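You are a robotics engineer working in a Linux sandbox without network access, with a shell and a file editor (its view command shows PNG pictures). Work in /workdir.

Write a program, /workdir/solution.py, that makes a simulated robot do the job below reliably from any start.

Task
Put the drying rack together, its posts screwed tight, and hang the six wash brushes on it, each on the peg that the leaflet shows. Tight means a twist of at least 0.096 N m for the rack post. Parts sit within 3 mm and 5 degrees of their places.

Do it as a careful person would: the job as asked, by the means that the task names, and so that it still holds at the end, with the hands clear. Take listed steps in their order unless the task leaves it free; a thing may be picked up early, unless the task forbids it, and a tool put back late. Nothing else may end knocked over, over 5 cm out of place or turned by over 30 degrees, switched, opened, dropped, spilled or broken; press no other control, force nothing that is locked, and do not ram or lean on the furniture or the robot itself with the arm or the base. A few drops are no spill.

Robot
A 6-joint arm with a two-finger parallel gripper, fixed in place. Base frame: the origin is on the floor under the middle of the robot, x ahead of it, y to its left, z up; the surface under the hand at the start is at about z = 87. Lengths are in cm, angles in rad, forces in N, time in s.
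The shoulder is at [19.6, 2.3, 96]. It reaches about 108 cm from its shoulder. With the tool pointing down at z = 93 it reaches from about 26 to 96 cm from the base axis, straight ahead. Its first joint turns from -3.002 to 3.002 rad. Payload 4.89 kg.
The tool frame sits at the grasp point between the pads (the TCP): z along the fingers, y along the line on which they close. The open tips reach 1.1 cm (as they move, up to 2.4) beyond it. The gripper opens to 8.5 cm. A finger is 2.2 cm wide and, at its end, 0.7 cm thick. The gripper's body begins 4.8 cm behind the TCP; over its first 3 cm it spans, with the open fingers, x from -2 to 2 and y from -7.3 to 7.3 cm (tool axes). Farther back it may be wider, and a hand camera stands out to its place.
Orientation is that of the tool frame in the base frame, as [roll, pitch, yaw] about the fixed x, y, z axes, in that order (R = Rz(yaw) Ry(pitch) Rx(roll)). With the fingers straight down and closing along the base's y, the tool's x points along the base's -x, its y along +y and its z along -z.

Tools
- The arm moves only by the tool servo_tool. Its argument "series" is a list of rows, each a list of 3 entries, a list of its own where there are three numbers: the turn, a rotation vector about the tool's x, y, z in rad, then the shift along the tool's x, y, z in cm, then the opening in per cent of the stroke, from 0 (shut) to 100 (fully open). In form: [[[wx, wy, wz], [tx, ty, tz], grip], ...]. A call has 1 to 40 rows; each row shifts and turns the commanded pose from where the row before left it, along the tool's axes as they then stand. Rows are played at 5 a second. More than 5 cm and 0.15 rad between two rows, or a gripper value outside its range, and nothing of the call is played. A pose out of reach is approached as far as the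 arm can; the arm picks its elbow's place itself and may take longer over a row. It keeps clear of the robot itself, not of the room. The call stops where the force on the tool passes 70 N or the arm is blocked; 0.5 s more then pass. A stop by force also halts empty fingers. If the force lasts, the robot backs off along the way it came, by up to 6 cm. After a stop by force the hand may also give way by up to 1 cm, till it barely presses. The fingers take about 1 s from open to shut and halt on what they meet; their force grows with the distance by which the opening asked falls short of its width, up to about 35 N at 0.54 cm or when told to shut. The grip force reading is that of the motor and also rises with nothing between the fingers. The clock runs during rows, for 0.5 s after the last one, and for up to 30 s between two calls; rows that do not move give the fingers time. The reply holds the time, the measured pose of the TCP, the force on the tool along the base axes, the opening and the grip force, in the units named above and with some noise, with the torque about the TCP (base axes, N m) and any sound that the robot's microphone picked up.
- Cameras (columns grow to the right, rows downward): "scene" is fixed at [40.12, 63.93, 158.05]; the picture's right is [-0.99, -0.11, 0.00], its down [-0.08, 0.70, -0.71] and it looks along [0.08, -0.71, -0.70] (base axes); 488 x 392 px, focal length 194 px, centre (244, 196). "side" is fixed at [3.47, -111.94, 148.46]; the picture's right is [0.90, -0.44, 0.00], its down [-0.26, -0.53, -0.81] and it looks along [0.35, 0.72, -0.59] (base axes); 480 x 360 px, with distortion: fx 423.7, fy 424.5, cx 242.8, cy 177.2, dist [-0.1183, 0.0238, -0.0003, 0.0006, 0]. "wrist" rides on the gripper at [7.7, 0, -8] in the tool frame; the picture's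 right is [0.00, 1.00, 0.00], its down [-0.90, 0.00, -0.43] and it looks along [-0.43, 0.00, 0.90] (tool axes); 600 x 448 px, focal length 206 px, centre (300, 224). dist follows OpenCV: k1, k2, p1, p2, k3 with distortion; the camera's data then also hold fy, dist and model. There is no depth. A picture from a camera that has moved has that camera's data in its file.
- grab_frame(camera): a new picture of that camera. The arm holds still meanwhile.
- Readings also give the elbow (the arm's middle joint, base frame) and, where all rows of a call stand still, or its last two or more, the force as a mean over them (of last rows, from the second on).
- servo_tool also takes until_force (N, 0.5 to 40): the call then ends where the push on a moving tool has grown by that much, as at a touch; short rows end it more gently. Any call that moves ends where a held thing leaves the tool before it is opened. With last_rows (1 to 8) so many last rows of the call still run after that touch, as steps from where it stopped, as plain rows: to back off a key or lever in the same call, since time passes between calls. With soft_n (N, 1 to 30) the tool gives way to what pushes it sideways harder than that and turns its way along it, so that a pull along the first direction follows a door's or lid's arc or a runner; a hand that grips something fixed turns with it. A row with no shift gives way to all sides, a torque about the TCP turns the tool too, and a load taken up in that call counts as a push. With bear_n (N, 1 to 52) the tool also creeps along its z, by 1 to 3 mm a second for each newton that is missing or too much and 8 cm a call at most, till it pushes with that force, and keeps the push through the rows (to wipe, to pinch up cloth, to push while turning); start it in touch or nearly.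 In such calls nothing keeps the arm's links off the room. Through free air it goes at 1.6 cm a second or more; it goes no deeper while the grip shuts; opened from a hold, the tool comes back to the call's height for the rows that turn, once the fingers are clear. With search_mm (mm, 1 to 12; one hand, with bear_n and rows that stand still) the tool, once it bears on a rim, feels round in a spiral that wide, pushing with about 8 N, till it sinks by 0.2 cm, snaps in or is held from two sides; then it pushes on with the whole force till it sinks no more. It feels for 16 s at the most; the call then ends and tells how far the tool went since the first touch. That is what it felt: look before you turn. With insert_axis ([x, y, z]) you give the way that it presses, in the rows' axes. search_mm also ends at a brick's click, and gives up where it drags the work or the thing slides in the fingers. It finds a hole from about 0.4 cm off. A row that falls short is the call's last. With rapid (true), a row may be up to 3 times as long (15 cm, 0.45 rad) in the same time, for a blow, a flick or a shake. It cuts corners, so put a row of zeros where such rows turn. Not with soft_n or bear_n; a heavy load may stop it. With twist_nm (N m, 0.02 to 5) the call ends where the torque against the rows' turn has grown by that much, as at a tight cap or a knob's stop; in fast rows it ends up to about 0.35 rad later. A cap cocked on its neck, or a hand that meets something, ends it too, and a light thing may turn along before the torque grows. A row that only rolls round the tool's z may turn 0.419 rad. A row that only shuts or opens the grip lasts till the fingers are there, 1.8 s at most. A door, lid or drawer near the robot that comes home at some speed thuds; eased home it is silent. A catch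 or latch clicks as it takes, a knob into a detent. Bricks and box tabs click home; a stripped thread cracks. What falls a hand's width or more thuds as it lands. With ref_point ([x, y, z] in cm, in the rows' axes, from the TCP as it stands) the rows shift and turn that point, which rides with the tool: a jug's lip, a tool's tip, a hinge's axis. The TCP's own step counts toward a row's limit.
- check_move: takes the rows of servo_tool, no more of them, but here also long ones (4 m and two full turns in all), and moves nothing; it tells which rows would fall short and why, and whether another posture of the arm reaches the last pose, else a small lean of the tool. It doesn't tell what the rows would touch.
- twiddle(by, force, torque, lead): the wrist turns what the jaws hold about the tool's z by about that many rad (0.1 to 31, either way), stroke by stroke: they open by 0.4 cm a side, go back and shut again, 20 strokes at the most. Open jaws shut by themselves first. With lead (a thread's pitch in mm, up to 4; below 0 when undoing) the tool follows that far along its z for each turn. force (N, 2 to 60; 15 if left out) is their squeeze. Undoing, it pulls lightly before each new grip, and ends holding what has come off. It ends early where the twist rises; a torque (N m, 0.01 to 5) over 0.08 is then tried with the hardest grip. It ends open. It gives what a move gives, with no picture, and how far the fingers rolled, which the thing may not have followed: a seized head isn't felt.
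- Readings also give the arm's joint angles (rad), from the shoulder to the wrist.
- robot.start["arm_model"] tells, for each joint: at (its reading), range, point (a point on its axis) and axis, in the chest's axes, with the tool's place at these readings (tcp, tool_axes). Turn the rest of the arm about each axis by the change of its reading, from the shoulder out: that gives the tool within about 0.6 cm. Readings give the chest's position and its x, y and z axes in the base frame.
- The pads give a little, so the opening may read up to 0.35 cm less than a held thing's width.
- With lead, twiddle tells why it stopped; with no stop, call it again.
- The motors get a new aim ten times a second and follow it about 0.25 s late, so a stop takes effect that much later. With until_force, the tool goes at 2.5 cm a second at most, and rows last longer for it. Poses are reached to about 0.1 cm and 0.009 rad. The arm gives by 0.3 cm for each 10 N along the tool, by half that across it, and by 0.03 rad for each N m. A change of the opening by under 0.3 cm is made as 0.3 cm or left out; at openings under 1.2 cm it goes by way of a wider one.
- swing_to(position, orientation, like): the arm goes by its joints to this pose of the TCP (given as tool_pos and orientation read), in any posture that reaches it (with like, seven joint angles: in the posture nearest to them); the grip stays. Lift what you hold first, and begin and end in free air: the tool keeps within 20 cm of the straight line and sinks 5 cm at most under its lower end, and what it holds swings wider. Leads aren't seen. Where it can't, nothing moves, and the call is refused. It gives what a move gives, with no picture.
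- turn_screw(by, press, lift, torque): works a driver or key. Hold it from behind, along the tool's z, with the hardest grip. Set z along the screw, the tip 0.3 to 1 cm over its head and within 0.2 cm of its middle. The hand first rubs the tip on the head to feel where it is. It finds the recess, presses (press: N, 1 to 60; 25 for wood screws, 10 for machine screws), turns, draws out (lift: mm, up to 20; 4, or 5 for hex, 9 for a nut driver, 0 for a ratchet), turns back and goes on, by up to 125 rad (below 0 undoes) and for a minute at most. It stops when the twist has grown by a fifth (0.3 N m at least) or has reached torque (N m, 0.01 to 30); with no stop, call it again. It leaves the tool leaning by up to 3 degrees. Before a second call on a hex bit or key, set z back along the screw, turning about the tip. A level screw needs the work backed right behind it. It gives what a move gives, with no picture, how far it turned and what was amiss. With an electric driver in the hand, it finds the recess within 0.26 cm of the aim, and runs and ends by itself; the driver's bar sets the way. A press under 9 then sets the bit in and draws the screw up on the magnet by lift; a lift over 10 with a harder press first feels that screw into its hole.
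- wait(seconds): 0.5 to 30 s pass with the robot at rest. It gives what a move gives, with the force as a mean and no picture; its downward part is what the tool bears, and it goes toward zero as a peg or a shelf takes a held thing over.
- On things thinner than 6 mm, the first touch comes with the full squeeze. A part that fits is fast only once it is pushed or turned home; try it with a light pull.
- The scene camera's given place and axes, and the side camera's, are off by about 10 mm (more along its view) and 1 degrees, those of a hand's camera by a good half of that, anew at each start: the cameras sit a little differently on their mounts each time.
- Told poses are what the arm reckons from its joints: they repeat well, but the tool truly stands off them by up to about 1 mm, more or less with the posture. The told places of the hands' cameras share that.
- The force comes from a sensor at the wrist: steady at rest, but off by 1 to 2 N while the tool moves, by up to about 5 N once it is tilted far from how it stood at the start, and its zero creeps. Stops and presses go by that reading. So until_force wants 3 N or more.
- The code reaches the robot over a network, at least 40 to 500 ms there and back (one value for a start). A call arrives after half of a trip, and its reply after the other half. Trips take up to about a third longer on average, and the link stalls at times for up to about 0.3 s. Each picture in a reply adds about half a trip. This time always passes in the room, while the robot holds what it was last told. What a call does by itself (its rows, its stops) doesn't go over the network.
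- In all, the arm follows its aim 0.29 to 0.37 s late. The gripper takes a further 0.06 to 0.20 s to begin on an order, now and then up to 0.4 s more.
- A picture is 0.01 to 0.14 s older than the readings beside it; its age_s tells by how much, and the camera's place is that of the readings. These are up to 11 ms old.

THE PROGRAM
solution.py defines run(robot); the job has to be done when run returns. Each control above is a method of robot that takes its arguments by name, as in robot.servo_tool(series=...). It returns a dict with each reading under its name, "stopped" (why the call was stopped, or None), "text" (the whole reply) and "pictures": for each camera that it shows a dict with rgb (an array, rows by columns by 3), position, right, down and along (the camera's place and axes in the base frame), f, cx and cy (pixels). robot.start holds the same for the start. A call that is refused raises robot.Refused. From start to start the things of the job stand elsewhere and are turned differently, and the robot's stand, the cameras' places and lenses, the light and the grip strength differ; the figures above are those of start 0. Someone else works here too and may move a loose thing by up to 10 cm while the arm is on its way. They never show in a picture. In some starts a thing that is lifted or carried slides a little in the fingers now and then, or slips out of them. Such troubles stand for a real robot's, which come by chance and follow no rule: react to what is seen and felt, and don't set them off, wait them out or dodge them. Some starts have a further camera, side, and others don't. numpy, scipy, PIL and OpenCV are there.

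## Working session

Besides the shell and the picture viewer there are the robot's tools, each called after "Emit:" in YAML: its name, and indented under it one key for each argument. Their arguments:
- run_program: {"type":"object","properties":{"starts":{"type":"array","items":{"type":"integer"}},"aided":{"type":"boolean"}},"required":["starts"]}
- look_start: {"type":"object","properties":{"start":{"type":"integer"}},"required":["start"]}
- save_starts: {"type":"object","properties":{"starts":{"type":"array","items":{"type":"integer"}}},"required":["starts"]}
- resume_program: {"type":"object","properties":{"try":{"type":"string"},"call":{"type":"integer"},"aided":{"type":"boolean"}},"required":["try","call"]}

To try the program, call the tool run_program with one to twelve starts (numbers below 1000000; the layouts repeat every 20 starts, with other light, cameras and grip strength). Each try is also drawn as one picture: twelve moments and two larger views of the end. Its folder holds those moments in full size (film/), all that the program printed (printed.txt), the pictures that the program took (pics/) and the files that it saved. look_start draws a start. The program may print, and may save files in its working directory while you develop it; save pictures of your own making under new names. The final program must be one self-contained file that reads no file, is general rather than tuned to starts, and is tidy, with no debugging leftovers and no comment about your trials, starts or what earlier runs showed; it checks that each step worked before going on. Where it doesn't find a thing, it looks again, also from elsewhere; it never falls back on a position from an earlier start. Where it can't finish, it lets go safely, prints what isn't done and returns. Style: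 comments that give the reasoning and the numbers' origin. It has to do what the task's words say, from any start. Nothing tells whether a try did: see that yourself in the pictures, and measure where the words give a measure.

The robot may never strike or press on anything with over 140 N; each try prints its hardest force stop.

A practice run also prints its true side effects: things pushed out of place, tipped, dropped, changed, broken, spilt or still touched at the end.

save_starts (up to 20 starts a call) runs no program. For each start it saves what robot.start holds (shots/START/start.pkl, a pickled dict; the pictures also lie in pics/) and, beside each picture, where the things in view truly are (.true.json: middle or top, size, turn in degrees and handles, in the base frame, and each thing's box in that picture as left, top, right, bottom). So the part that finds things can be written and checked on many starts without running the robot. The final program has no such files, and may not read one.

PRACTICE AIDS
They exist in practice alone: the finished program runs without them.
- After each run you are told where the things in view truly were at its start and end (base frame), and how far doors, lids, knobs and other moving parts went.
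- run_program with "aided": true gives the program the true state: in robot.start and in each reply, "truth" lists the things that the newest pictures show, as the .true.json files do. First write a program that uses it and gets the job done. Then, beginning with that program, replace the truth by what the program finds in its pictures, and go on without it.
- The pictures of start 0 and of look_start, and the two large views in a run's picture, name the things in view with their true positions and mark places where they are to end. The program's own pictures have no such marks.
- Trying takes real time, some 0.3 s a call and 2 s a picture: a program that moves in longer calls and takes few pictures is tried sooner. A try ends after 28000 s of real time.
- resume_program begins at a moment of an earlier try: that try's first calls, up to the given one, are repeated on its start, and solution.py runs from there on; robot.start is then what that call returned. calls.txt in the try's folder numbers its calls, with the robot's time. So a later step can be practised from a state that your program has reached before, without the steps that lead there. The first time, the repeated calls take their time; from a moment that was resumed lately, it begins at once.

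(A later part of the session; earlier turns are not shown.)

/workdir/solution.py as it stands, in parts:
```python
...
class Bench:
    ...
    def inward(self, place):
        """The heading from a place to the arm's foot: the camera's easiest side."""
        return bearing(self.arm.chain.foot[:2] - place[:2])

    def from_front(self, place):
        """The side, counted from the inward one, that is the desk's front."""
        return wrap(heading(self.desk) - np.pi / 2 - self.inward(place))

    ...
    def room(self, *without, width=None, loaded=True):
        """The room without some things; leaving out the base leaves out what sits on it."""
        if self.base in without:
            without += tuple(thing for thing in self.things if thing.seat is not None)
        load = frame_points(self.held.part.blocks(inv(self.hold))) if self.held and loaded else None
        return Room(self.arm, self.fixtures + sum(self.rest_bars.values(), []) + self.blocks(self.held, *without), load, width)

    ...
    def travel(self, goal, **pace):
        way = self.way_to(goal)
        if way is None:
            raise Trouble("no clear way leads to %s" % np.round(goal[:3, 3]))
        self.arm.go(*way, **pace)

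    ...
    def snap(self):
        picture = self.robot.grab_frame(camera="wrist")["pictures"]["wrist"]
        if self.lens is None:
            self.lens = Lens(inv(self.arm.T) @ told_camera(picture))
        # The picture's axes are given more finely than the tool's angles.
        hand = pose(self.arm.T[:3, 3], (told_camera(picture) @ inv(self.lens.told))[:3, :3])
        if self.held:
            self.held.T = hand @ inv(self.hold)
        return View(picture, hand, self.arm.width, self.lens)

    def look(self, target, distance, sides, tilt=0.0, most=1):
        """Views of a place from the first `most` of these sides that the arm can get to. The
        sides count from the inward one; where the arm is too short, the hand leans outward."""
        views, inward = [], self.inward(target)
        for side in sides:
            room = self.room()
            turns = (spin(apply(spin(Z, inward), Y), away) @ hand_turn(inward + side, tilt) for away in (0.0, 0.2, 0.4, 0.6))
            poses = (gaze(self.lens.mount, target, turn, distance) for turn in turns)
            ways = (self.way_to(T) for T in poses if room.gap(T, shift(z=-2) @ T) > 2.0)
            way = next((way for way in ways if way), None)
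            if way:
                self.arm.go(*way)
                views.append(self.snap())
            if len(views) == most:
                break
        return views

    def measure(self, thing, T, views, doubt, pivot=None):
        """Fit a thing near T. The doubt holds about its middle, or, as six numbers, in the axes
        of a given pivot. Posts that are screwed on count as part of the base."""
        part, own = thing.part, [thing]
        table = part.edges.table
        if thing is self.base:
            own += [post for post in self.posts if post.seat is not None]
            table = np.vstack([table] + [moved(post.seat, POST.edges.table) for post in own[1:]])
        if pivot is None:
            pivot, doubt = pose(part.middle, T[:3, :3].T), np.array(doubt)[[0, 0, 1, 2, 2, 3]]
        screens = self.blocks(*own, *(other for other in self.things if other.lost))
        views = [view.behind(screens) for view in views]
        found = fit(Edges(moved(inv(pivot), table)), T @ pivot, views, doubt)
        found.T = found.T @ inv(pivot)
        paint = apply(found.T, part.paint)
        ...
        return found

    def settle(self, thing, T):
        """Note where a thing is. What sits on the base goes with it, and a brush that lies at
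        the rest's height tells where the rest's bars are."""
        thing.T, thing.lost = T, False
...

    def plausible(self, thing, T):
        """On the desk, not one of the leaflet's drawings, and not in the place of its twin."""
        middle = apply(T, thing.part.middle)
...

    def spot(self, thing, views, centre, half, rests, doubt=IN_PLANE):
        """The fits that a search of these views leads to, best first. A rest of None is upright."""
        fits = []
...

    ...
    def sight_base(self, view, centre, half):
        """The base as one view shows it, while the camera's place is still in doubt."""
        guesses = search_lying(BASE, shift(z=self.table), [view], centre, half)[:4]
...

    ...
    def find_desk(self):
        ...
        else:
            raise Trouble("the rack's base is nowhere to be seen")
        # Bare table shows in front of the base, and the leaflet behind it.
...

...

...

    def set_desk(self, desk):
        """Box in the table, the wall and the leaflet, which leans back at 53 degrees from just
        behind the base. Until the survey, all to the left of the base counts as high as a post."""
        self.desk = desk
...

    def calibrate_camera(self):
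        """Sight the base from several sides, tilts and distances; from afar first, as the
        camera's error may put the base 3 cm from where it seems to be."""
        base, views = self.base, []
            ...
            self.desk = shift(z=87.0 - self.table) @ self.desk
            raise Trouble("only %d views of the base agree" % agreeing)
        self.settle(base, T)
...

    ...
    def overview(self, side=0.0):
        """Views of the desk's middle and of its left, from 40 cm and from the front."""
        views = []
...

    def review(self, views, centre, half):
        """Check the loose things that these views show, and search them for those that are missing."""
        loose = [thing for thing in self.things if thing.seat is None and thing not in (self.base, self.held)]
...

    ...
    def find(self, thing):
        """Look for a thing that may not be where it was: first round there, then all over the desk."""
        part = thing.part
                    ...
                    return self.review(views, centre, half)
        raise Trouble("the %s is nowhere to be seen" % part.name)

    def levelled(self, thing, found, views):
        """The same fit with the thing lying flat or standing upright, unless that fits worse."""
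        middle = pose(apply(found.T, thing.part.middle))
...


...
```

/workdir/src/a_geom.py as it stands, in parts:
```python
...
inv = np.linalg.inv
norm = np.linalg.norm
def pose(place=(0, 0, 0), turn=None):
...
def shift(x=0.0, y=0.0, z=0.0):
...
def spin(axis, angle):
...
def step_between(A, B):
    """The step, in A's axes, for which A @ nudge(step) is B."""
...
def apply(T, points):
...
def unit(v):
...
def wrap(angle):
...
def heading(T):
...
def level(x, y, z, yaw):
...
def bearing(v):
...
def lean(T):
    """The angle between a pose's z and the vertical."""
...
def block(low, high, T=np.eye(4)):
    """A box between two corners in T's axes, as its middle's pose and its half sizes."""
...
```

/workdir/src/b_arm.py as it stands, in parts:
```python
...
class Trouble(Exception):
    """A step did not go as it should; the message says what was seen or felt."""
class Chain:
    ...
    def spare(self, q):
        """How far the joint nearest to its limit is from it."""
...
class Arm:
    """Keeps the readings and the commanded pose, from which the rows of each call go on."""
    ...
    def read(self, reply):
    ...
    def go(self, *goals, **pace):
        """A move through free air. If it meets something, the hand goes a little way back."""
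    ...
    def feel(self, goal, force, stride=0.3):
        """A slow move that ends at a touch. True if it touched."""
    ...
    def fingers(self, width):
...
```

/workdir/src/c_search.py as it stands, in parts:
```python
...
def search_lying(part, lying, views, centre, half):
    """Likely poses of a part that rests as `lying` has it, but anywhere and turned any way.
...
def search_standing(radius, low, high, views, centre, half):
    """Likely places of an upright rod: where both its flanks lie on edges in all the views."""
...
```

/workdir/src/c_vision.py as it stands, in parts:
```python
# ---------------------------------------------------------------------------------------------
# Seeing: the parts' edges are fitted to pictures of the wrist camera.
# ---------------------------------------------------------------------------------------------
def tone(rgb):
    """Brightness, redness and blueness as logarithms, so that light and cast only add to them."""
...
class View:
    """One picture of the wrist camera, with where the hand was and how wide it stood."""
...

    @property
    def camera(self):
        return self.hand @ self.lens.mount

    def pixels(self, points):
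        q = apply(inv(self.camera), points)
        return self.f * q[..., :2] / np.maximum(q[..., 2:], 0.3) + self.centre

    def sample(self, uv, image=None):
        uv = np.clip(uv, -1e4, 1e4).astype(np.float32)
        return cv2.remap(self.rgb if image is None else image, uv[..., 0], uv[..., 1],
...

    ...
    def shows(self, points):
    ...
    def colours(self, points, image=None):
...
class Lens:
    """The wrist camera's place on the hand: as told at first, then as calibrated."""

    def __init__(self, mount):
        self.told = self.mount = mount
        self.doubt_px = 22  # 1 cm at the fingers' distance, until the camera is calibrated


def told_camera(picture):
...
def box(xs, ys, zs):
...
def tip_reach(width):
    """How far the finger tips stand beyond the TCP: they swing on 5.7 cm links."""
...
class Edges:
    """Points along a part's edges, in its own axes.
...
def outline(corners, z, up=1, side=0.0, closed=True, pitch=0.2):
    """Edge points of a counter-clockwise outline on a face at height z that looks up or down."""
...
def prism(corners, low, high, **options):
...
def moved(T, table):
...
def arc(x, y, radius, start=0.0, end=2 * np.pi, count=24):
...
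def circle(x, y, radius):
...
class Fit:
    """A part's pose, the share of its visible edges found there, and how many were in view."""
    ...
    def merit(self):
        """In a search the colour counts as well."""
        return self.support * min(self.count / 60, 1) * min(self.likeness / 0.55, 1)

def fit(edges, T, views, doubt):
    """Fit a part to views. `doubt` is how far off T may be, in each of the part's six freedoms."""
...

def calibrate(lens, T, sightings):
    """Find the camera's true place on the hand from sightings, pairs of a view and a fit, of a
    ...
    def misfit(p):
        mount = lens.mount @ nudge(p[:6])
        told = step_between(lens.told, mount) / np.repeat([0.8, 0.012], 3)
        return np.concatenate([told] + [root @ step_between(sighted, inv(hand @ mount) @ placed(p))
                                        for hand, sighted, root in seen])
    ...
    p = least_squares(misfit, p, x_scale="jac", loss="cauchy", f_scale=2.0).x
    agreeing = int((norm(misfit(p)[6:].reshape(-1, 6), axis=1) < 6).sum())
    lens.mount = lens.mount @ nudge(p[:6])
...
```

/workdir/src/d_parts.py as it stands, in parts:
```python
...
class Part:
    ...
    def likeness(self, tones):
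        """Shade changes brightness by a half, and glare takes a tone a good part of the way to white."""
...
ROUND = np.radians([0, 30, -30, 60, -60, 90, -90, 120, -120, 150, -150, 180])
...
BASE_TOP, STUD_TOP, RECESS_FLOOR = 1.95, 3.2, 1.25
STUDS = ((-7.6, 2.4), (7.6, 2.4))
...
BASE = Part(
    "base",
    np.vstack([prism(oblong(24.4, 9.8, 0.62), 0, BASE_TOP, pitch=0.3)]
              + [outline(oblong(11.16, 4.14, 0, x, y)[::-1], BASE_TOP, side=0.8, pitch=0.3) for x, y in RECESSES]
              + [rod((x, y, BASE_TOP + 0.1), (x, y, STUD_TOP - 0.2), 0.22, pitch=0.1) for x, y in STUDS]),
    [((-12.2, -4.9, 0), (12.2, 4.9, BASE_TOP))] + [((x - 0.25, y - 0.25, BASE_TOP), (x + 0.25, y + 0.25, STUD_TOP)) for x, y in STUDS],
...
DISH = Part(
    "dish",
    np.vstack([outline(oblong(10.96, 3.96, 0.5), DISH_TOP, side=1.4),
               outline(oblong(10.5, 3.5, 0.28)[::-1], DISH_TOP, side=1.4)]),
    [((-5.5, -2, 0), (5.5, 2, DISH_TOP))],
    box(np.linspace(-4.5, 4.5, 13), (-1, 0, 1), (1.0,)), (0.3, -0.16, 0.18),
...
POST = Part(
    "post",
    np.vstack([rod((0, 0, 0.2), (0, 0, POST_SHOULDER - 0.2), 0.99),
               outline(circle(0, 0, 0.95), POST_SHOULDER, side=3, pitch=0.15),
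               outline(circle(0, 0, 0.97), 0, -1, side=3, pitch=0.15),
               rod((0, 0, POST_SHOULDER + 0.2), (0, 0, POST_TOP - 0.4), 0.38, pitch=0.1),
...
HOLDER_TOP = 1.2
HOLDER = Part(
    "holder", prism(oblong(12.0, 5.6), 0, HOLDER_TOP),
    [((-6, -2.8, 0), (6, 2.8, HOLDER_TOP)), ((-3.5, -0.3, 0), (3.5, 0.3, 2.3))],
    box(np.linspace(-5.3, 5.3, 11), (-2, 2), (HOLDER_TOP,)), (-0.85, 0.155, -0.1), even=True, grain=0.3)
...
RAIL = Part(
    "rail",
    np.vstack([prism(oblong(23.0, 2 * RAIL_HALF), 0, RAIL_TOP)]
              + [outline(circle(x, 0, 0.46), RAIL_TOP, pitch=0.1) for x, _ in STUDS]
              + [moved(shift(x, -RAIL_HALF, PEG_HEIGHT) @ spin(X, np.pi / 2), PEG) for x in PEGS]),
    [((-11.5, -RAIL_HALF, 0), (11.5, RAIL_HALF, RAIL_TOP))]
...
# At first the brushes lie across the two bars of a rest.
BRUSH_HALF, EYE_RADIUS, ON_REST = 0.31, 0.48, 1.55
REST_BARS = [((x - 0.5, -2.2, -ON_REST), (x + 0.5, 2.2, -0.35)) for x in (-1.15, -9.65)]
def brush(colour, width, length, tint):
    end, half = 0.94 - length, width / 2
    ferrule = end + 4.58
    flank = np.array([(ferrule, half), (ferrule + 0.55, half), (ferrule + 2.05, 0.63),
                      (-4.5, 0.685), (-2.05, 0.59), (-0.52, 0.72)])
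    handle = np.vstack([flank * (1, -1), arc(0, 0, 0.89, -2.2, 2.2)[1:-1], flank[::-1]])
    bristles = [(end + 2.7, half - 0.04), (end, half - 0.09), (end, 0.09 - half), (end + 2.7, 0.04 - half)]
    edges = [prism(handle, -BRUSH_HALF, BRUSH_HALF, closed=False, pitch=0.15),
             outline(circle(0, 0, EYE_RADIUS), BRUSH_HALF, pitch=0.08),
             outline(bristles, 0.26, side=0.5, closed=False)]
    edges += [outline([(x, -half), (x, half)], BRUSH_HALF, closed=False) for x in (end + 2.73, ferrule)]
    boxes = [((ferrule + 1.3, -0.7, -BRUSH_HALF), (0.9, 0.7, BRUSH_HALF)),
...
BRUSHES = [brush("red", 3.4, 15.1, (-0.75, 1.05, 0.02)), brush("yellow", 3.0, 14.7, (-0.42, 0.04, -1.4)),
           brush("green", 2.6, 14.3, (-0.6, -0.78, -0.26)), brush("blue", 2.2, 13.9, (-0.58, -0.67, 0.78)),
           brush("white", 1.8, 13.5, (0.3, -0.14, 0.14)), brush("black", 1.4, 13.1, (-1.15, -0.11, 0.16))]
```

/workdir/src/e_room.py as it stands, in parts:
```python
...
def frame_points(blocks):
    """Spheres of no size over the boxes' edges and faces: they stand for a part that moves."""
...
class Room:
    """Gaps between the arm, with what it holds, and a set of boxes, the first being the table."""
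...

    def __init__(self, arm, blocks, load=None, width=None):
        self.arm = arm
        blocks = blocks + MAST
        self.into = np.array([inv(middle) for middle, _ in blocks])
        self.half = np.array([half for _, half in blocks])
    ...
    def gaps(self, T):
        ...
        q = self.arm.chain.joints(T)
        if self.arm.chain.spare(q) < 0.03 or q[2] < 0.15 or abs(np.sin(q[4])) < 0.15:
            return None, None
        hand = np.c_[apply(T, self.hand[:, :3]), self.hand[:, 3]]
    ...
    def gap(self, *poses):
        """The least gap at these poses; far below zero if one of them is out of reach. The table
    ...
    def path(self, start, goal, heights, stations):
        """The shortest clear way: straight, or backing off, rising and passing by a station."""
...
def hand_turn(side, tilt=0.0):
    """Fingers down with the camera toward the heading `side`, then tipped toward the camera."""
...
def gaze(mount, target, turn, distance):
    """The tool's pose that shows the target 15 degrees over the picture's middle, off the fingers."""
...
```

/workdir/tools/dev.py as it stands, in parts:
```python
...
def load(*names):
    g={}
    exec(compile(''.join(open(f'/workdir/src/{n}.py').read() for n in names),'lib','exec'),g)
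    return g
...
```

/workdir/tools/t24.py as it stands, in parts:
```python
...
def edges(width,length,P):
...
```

```bash
cd /workdir && cp -r src my/src_017 && python3 - <<'EOF'
import re
def sub(f,a,b,count=1):
    s=open('src/'+f).read(); assert s.count(a)>=1,(f,a); open('src/'+f,'w').write(s.replace(a,b,count))

# brush model
sub('d_parts.py',"BRUSH_HALF, EYE_RADIUS, ON_REST = 0.31, 0.48, 1.55","BRUSH_HALF, EYE_RADIUS, ON_REST = 0.33, 0.51, 1.55")
sub('d_parts.py',"""    ferrule = end + 4.58
    flank = np.array([(ferrule, half), (ferrule + 0.55, half), (ferrule + 2.05, 0.63),""",
"""    root, ferrule = end + 2.78, end + 4.62
    flank = np.array([(ferrule, half - 0.03), (ferrule + 0.55, half - 0.03), (ferrule + 2.05, 0.63),""")
sub('d_parts.py',"arc(0, 0, 0.89, -2.2, 2.2)","arc(0, 0, 0.87, -2.2, 2.2)")
sub('d_parts.py',"[(end + 2.7, half - 0.04), (end, half - 0.09), (end, 0.09 - half), (end + 2.7, 0.04 - half)]","[(root, half - 0.04), (end, half - 0.06), (end, 0.06 - half), (root, 0.04 - half)]")
sub('d_parts.py',"""             outline(circle(0, 0, EYE_RADIUS), BRUSH_HALF, pitch=0.08),
             outline(bristles, 0.26, side=0.5, closed=False)]""","""             prism(circle(0, 0, EYE_RADIUS)[::-1], -BRUSH_HALF, BRUSH_HALF, pitch=0.08),
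             outline(bristles, 0.1, closed=False)]""")
sub('d_parts.py',"BRUSH_HALF, closed=False) for x in (end + 2.73, ferrule)]","0.31, closed=False) for x in (root, ferrule)]")

# calibration with a known height
sub('c_vision.py',"def calibrate(lens, T, sightings):","def calibrate(lens, T, sightings, height_doubt=10.0):")
sub('c_vision.py',"""        told = step_between(lens.told, mount) / np.repeat([0.8, 0.012], 3)
""","""        told = np.r_[step_between(lens.told, mount) / np.repeat([0.8, 0.012], 3), p[8] / height_doubt]
""")
sub('c_vision.py',"misfit(p)[6:]","misfit(p)[7:]")

# planning margins
sub('e_room.py',"""    def __init__(self, arm, blocks, load=None, width=None):
        self.arm = arm
""","""    def __init__(self, arm, blocks, load=None, width=None):
        self.arm = arm
        self.reserve = 0.0  # rad that the joints keep in hand, beyond the least
""")
sub('e_room.py',"""        if self.arm.chain.spare(q) < 0.03 or q[2] < 0.15 or abs(np.sin(q[4])) < 0.15:
""","""        if q is None or min(self.arm.chain.spare(q) - 0.03, q[2] - 0.28, abs(np.sin(q[4])) - 0.15) < self.reserve:
""")
EOF
cat > src/f_bench.py <<'EOF'


# ---------------------------------------------------------------------------------------------
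# The bench: what is known to be where, how to get about, and how to look for things.
# ---------------------------------------------------------------------------------------------
# A doubt of a pose is four numbers: sideways and up in cm, tilt and turn in rad. One view tells
# little about depth, so a thing whose height is known is fitted in its plane only.
IN_PLANE = (0.4, 0.0, 0.0, 0.04)
TABLE = 87.0  # the height that the task gives; a touch finds it exactly


def raised(T, height):
    return shift(z=height) @ T


class Thing:
    def __init__(self, part):
        self.part = part
        self.T = None  # where it was last seen
        self.lost = True  # it isn't known to be there now
        self.seat = None  # its pose in the base's axes, once it is seen in its place
        self.tight = False  # of a post: the twist was felt

    @property
    def middle(self):
        return apply(self.T, self.part.middle)


class Bench:
    def __init__(self, robot):
        self.robot, self.arm = robot, Arm(robot)
        self.lens = None
        self.base, self.rail, self.holder = Thing(BASE), Thing(RAIL), Thing(HOLDER)
        self.dishes, self.posts = [Thing(DISH), Thing(DISH)], [Thing(POST), Thing(POST)]
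        self.brushes = [Thing(part) for part in BRUSHES]
        self.things = [self.base, *self.posts, self.holder, *self.dishes, self.rail, *self.brushes]
        self.held = self.grip = self.hold = None  # the thing in the hand, and the tool in its axes
        # The desk's axes are those of the base as first found, with y toward the leaflet. Until
        # then the whole table counts as filled to the leaflet's height, 26.5 cm.
        self.desk = shift(z=TABLE)
        self.fixtures = [block((-200, -200, -50), (200, 200, 27.5), self.desk)]
        self.rest_bars = {}

    @property
    def table(self):
        return self.desk[2, 3]

    def inward(self, place):
        """The heading from a place to the arm's foot: the camera's easiest side."""
        return bearing(self.arm.chain.foot[:2] - place[:2])

    def from_front(self, place):
        """The side, counted from the inward one, that is the desk's front."""
        return wrap(heading(self.desk) - np.pi / 2 - self.inward(place))

    # Getting about.

    def blocks(self, *without):
        return [one for thing in self.things if thing.T is not None and thing not in without
                for one in thing.part.blocks(thing.T)]

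    def room(self, *without, width=None, loaded=True):
        """The room without some things; leaving out the base leaves out what sits on it."""
        if self.base in without:
            without += tuple(thing for thing in self.things if thing.seat is not None)
        load = frame_points(self.held.part.blocks(inv(self.hold))) if self.held and loaded else None
        blocks = self.fixtures + sum(self.rest_bars.values(), []) + self.blocks(self.held, *without)
        return Room(self.arm, blocks, load, width)

    def way_to(self, goal):
        foot = self.arm.chain.foot
        middle = bearing(goal[:3, 3] + self.arm.aim[:3, 3] - 2 * foot)
        stations = [apply(self.desk, (0, -12, 0))[:2], foot[:2] + 50 * np.array([np.cos(middle), np.sin(middle)])]
        return self.room().path(self.arm.aim, goal, self.table + np.array([6, 8, 11, 15, 20, 25, 31]), stations)

    def travel(self, goal, **pace):
        way = self.way_to(goal)
        if way is None:
            raise Trouble("no clear way leads to %s" % np.round(goal[:3, 3]))
        self.arm.go(*way, **pace)

    # Looking.

    def snap(self):
        picture = self.robot.grab_frame(camera="wrist")["pictures"]["wrist"]
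        if self.lens is None:
            self.lens = Lens(inv(self.arm.T) @ told_camera(picture))
        # The picture's axes are given more finely than the tool's angles.
        hand = pose(self.arm.T[:3, 3], (told_camera(picture) @ inv(self.lens.told))[:3, :3])
        if self.held:
            self.held.T = hand @ inv(self.hold)
        return View(picture, hand, self.arm.width, self.lens)

    def view_from(self, goal):
        """A view from this pose, or from as near to it as an empty hand gets. None if no way leads there."""
        way = self.way_to(goal)
        if way is None:
            return None
        try:
            self.arm.go(*way)
        except Trouble:
            if self.held:
                raise
        return self.snap()

    def look(self, target, distance, sides, tilt=0.0, most=1):
        """Views of a place from the first `most` of these sides that the arm can get to. The
        sides count from the inward one; where the arm is too short, the hand leans outward."""
        views, inward = [], self.inward(target)
        for side in sides:
            room = self.room()
            turns = (spin(apply(spin(Z, inward), Y), away) @ hand_turn(inward + side, tilt)
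                     for away in (0.0, 0.2, 0.4, 0.6))
            poses = (gaze(self.lens.mount, target, turn, distance) for turn in turns)
            taken = (self.view_from(T) for T in poses if room.gap(T, raised(T, -2)) > 2.0)
            views += itertools.islice(filter(None, taken), 1)
            if len(views) == most:
                break
        return views

    def measure(self, thing, T, views, doubt, pivot=None):
        """Fit a thing near T. The doubt holds about its middle, or, as six numbers, in the axes
        of a given pivot. Posts that are screwed on count as part of the base."""
        part, table = thing.part, thing.part.edges.table
        if thing is self.base:
            see_through = [post for post in self.posts if post.seat is not None]
            table = np.vstack([table] + [moved(post.seat, POST.edges.table) for post in see_through])
        else:
            see_through = [other for other in self.things if other.lost and other is not self.base]
        if pivot is None:
            pivot, doubt = pose(part.middle, T[:3, :3].T), np.array(doubt)[[0, 0, 1, 2, 2, 3]]
        screens = self.blocks(thing, *see_through)
        views = [view.behind(screens) for view in views]
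        found = fit(Edges(moved(inv(pivot), table)), T @ pivot, views, doubt)
        found.T = found.T @ inv(pivot)
        paint = apply(found.T, part.paint)
        agree = [one for view in views
                 for one in part.likeness(tone(view.colours(paint)) - view.wood)[view.shows(paint)]]
        found.likeness = np.sum(agree) / max(len(agree), 4)
        return found

    def follow(self, thing, T, views, doubts, pivot=None):
        """Fit a thing under ever wider doubts. It counts as having moved farther only if that
        fits clearly better: the fits of a thing that stood still differ by up to 0.07."""
        best = None
        for doubt in doubts:
            found = self.measure(thing, T, views, doubt, pivot)
            if best is None or found.score > best.score + 0.08:
                best = found
        return best

    def settle(self, thing, T):
        """Note where a thing is. What sits on the base goes with it, and a brush that lies at
        the rest's height tells where the rest's bars are."""
        thing.T, thing.lost = T, False
        if thing.seat is not None:
            thing.seat = inv(self.base.T) @ T
        for other in self.things:
            if thing is self.base and other.seat is not None:
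                other.T = T @ other.seat
        if thing in self.brushes and lean(T) < 0.03 and abs(T[2, 3] - self.table - ON_REST) < 0.15:
            self.rest_bars.setdefault(thing, [block(low, high, T) for low, high in REST_BARS])

    def plausible(self, thing, T):
        """On the desk, not one of the leaflet's drawings, and not in the place of its twin."""
        middle = apply(T, thing.part.middle)
        x, y, _ = apply(inv(self.desk), middle)
        twins = [other for other in self.things if other.part is thing.part and other is not thing and not other.lost]
        return (-55 < x < 35 and -35 < y < (5.5 if abs(x) < 18 else 28)
                and all(norm((twin.middle - middle)[:2]) > 1.7 for twin in twins))

    def spot(self, thing, views, centre, half, rests, doubt=IN_PLANE):
        """The fits that a search of these views leads to, best first. A rest of None is upright."""
        fits = []
        for rest in rests:
            if rest is None:
                places = search_standing(0.99, self.table + 4, self.table + 16, views, centre, half)
                guesses = [shift(x, y, self.table + HOLDER_TOP) for x, y in places]
            else:
                guesses = search_lying(thing.part, raised(rest, self.table), views, centre, half)
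            guesses = [T for T in guesses if self.plausible(thing, T)][:6]
            fits += [self.measure(thing, T, views, doubt) for T in guesses]
        return sorted((found for found in fits if self.plausible(thing, found.T)), key=lambda found: -found.merit)

    # Finding the desk, and the camera's true place.

    def sight_base(self, view, centre, half):
        """The base as one view shows it, while the camera's place is still in doubt."""
        guesses = search_lying(BASE, shift(z=self.table), [view], centre, half)[:4]
        fits = []
        for T in guesses + [self.base.T] * (not self.base.lost):
            T = self.measure(self.base, T, [view], (1.2, 2.0, 0.015, 0.03)).T
            fits.append(self.measure(self.base, T, [view], (0.1, 0.1, 0.1, 0.01, 0.01, 0.01), np.eye(4)))
        return max([found for found in fits if found.count > 200], key=lambda found: found.merit, default=Fit(None))

    def sweep(self, direction):
        """A view outward from 50 cm off the foot, high over whatever stands on the table."""
        place = self.arm.chain.foot * (1, 1, 0) + (50 * np.cos(direction), 50 * np.sin(direction), self.table + 31)
        return self.view_from(pose(place) @ hand_turn(direction + np.pi, -0.35))

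    def find_desk(self):
        foot = self.arm.chain.foot
        first = bearing(self.arm.T[:3, 3] - foot)
        self.base.lost = True
        for swing in (0.0, 0.5, -0.5, 1.0, -1.0, 1.5, -1.5, 2.0, -2.0):
            view = self.sweep(first + swing)
            if view is None:
                continue
            eye, along = view.camera[:3, 3], view.camera[:3, 2]
            found = self.sight_base(view, eye + along * (self.table - eye[2]) / along[2], 45)
            if found.merit > 0.45:
                view = self.sweep(bearing(found.T[:3, 3] - foot)) or view
                found = self.sight_base(view, found.T[:3, 3], 20)
            if found.merit > 0.55:
                break
        else:
            raise Trouble("the rack's base is nowhere to be seen")
        # Bare table shows in front of the base, and the leaflet behind it.
        T = level(*found.T[:2, 3], self.table, heading(found.T))
        patch = box(np.linspace(-12, 12, 25), np.linspace(-20, -7, 14), (0,))

        def woodiness(desk):
            places = apply(desk, patch)
            hue = (tone(view.colours(places)) - view.wood)[view.shows(places), 1:]
            return np.sum(norm(hue, axis=1) < 0.07) / max(len(hue), 20)

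        self.set_desk(max((T, T @ spin(Z, np.pi)), key=woodiness))
        self.settle(self.base, T)
        self.calibrate_camera()

    def set_desk(self, desk):
        """Box in the table, the wall and the leaflet, which leans back at 53 degrees from just
        behind the base. Until the survey, all to the left of the base counts as high as a post."""
        self.desk = desk
        self.fixtures = [block((-200, -32, -50), (200, 40, 0), desk), block((-200, 28, 0), (200, 60, 100), desk),
                         block((-27, 0, -20), (27, 36, 0), desk @ shift(y=6) @ spin(X, np.radians(53))),
                         block((-55, -14, 0), (-16, 30, 20.5), desk)]

    def calibrate_camera(self):
        """Sight the base from several sides, tilts and distances; from afar first, as the
        camera's error may put the base 3 cm from where it seems to be."""
        base, views = self.base, []
        self.lens.mount, self.lens.doubt_px = self.lens.told, Lens.FIRST_DOUBT_PX
        for distance, tilt, sides, most in ((32, 0.0, (0, 1.6, -1.6, 0.9, -0.9), 3), (28, 0.45, (0.3, -0.8, 1.2), 1),
                                            (18, 0.0, (-1.2, 1.2, 0, 2.0, -2.0), 2), (18, 0.45, (0.8, -0.5, 0), 1),
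                                            (20, -0.25, (0, 0.8, -0.8), 1)):
            new = self.look(base.middle - 3 * self.desk[:3, 1], distance, sides, tilt, most)
            sightings = [(view, self.sight_base(view, base.middle, 16)) for view in new]
            sightings = self.sight_again(views, 0.4) + [pair for pair in sightings if pair[1].merit > 0.55]
            views = [view for view, _ in sightings]
            if len(sightings) >= 2:
                last = sightings[-1][1].T
                self.settle(base, calibrate(self.lens, level(*last[:2, 3], base.T[2, 3], heading(last)), sightings)[0])
                self.desk = raised(self.desk, base.T[2, 3] - self.table)
        self.lens.doubt_px = 4
        sightings = self.sight_again(views, 0.2)
        T, agreeing = calibrate(self.lens, base.T, sightings) if len(sightings) >= 5 else (None, 0)
        if agreeing < 5:
            self.lens, self.desk = Lens(self.lens.told), raised(self.desk, TABLE - self.table)
            raise Trouble("only %d views of the base agree" % agreeing)
        self.settle(base, T)
        self.set_desk(T if T[:3, 1] @ self.desk[:3, 1] > 0 else T @ spin(Z, np.pi))
        # The views leave the height in doubt by 0.2 cm, and with it the camera's own; a touch doesn't.
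        self.settle(base, calibrate(self.lens, raised(T, self.touch_base()), sightings, 0.01)[0])
        self.set_desk(base.T if base.T[:3, 1] @ self.desk[:3, 1] > 0 else base.T @ spin(Z, np.pi))

    def sight_again(self, views, doubt):
        fits = [fit(BASE.edges, self.base.T, [view], np.repeat([doubt, doubt / 40], 3)) for view in views]
        return [(view, found) for view, found in zip(views, fits) if found.merit > 0.55]

    def touch_base(self):
        """How much higher than it looks a light touch finds the base's top, between the studs."""
        tips = tip_reach(self.arm.fingers(1.4))
        place = apply(self.base.T, (0, STUDS[0][1], BASE_TOP + tips))
        room, poses = self.room(), (pose(place) @ hand_turn(self.inward(place) + side) for side in ROUND)
        at = next((T for T in poses if room.gap(raised(T, 1.5), raised(T, 4)) > 1.0), None)
        if at is None:
            return 0.0
        self.travel(raised(at, 1.5))
        touched = self.arm.feel(raised(at, -0.8), 4.0, stride=0.15)
        higher = self.arm.T[2, 3] - at[2, 3]
        self.arm.go(raised(at, 4))
        if not touched or higher > 0.7:
            raise Trouble("the base's top is not felt where it is seen")
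        return higher

    # Finding the things.

    def overview(self, side=0.0):
        """Views of the desk's middle and of its left, from 40 cm and from the front."""
        views = []
        for place, swing in (((-2, -10, 0), 0.0), ((-26, -8, 0), 0.0), ((-18, -6, 0), -1.0)):
            target = apply(self.desk, place)
            front = self.from_front(target) + swing + side
            views += self.look(target, 40, (front, front + 0.5, front - 0.5, 0.0))
        return views

    def review(self, views, centre, half):
        """Check the loose things that these views show, and search them for those that are missing."""
        loose = [thing for thing in self.things if thing.seat is None and thing not in (self.base, self.held)]
        for thing in loose:
            if not thing.lost:
                found = self.measure(thing, thing.T, views, IN_PLANE)
                thing.lost = found.count > 100 and not found.good
        for thing in loose:
            if thing.lost:
                rest = None if thing in self.posts else shift(z=ON_REST) if thing in self.brushes else np.eye(4)
                fits = self.spot(thing, views, centre, half, [rest])
                if fits and fits[0].merit > 0.52:
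                    self.settle(thing, fits[0].T)

    def survey(self):
        self.review(self.overview(), apply(self.desk, (-12, -8, 0)), 36)
        for post in self.posts:
            if post.lost:
                self.find(post)
        # Behind the posts, 6 cm or more from them, stands a jar that is 18 cm high.
        behind = max(apply(inv(self.desk), post.middle)[1] for post in self.posts) + 5.0
        self.fixtures[-1] = block((-55, behind, 0), (-22, 30, 18.2), self.desk)
        for twins in (self.dishes, self.posts):
            twins.sort(key=lambda thing: np.inf if thing.lost else thing.middle @ self.desk[:3, 0])

    def find(self, thing):
        """Look for a thing that may not be where it was: first round there, then all over the desk."""
        part = thing.part
        rests = [raised(rest, z) for rest in part.rests for z in (0.0, 1.3)] + [None] * (part is POST)
        loose = 0.0 if thing is self.base else 1.0  # the base always lies flat on the table
        for attempt in range(4):
            if attempt % 2 == 0 and thing.T is not None:
                centre, half = np.r_[thing.middle[:2], self.table], 22
                views = self.look(centre, 34, np.array([0.8, -0.8, 0, 0.4, -0.4]) + 0.3 * attempt, -0.1, 2)
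            else:
                centre, half = apply(self.desk, (-10, -5, 0)), 42
                views = self.overview(0.35 * (attempt - 1))
            if not views:
                continue
            fits = []
            if thing.T is not None:
                doubts = [(far, far * loose, 0.1 * far * loose, 0.1 * far) for far in (0.5, 1.2)]
                fits = [self.follow(thing, thing.T, views, doubts)]
            if not fits or fits[0].merit < 0.58:
                fits += self.spot(thing, views, centre, half, rests, (0.6, 0.8 * loose, 0.1 * loose, 0.05))
            for guess in sorted((found for found in fits if found.merit > 0.3), key=lambda found: -found.merit)[:2]:
                thing.T = guess.T
                tilt = -0.25 if thing.middle[2] < self.table + 5 else -0.5
                close = self.look(thing.middle, 22, (0.8, -0.8, 0, 1.6, -1.6), tilt, 2) or views
                found = self.measure(thing, guess.T, views + close, (0.5, 0.8 * loose, 0.2 * loose, 0.05))
                found = self.measure(thing, found.T, close, (0.2, 0.2 * loose, 0.05 * loose, 0.02))
                if found.merit > 0.5:
                    self.settle(thing, self.levelled(thing, found, close).T)
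                    return self.review(views, centre, half)
        raise Trouble("the %s is nowhere to be seen" % part.name)

    def levelled(self, thing, found, views):
        """The same fit with the thing lying flat or standing upright, unless that fits worse."""
        middle = pose(apply(found.T, thing.part.middle))
        for rest in [np.eye(4), *thing.part.rests]:
            up = found.T[:3, :3] @ rest[2, :3]
            if up[2] > 0.97 and thing is not self.base:
                T = middle @ spin(unit(np.cross(up, Z)), np.arccos(min(up[2], 1))) @ inv(middle) @ found.T
                flat = self.measure(thing, T, views, (0.15, 0.15, 0.0, 0.02))
                if flat.merit > found.merit - 0.03:
                    return flat
        return found
EOF
python3 - <<'EOF'
def sub(f,a,b,count=1):
    s=open('/workdir/src/'+f).read(); assert s.count(a)>=1,(f,a); open('/workdir/src/'+f,'w').write(s.replace(a,b,count))
sub('c_vision.py',"""    def __init__(self, mount):
        self.told = self.mount = mount
        self.doubt_px = 22  # 1 cm at the fingers' distance, until the camera is calibrated
""","""    FIRST_DOUBT_PX = 22  # 1 cm at the fingers' distance, until the camera is calibrated

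    def __init__(self, mount):
        self.told = self.mount = mount
        self.doubt_px = self.FIRST_DOUBT_PX
""")
sub('c_vision.py','''    @property
    def good(self):
        """A thing is still there if its edges are: they score 0.6 to 0.9, and grain, shadows or
        other things under 0.45."""
        return self.support * min(self.count / 60, 1) > 0.5
''','''    @property
    def score(self):
        return self.support * min(self.count / 60, 1)

    @property
    def good(self):
        """A thing is still there if its edges are: they score 0.6 to 0.9, and grain, shadows or
        other things under 0.45."""
        return self.score > 0.5
''')
sub('c_vision.py',"return self.support * min(self.count / 60, 1) * min(self.likeness / 0.55, 1)","return self.score * min(self.likeness / 0.55, 1)")
sub('f_bench.py',"        self.lens.mount, self.lens.doubt_px = self.lens.told, Lens.FIRST_DOUBT_PX\n","")
sub('c_vision.py',"""    FIRST_DOUBT_PX = 22  # 1 cm at the fingers' distance, until the camera is calibrated

    def __init__(self, mount):
        self.told = self.mount = mount
        self.doubt_px = self.FIRST_DOUBT_PX
""","""    def __init__(self, mount):
        self.told = self.mount = mount
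        self.doubt_px = 22  # 1 cm at the fingers' distance, until the camera is calibrated
""")
EOF
```

```text
(no output)
```

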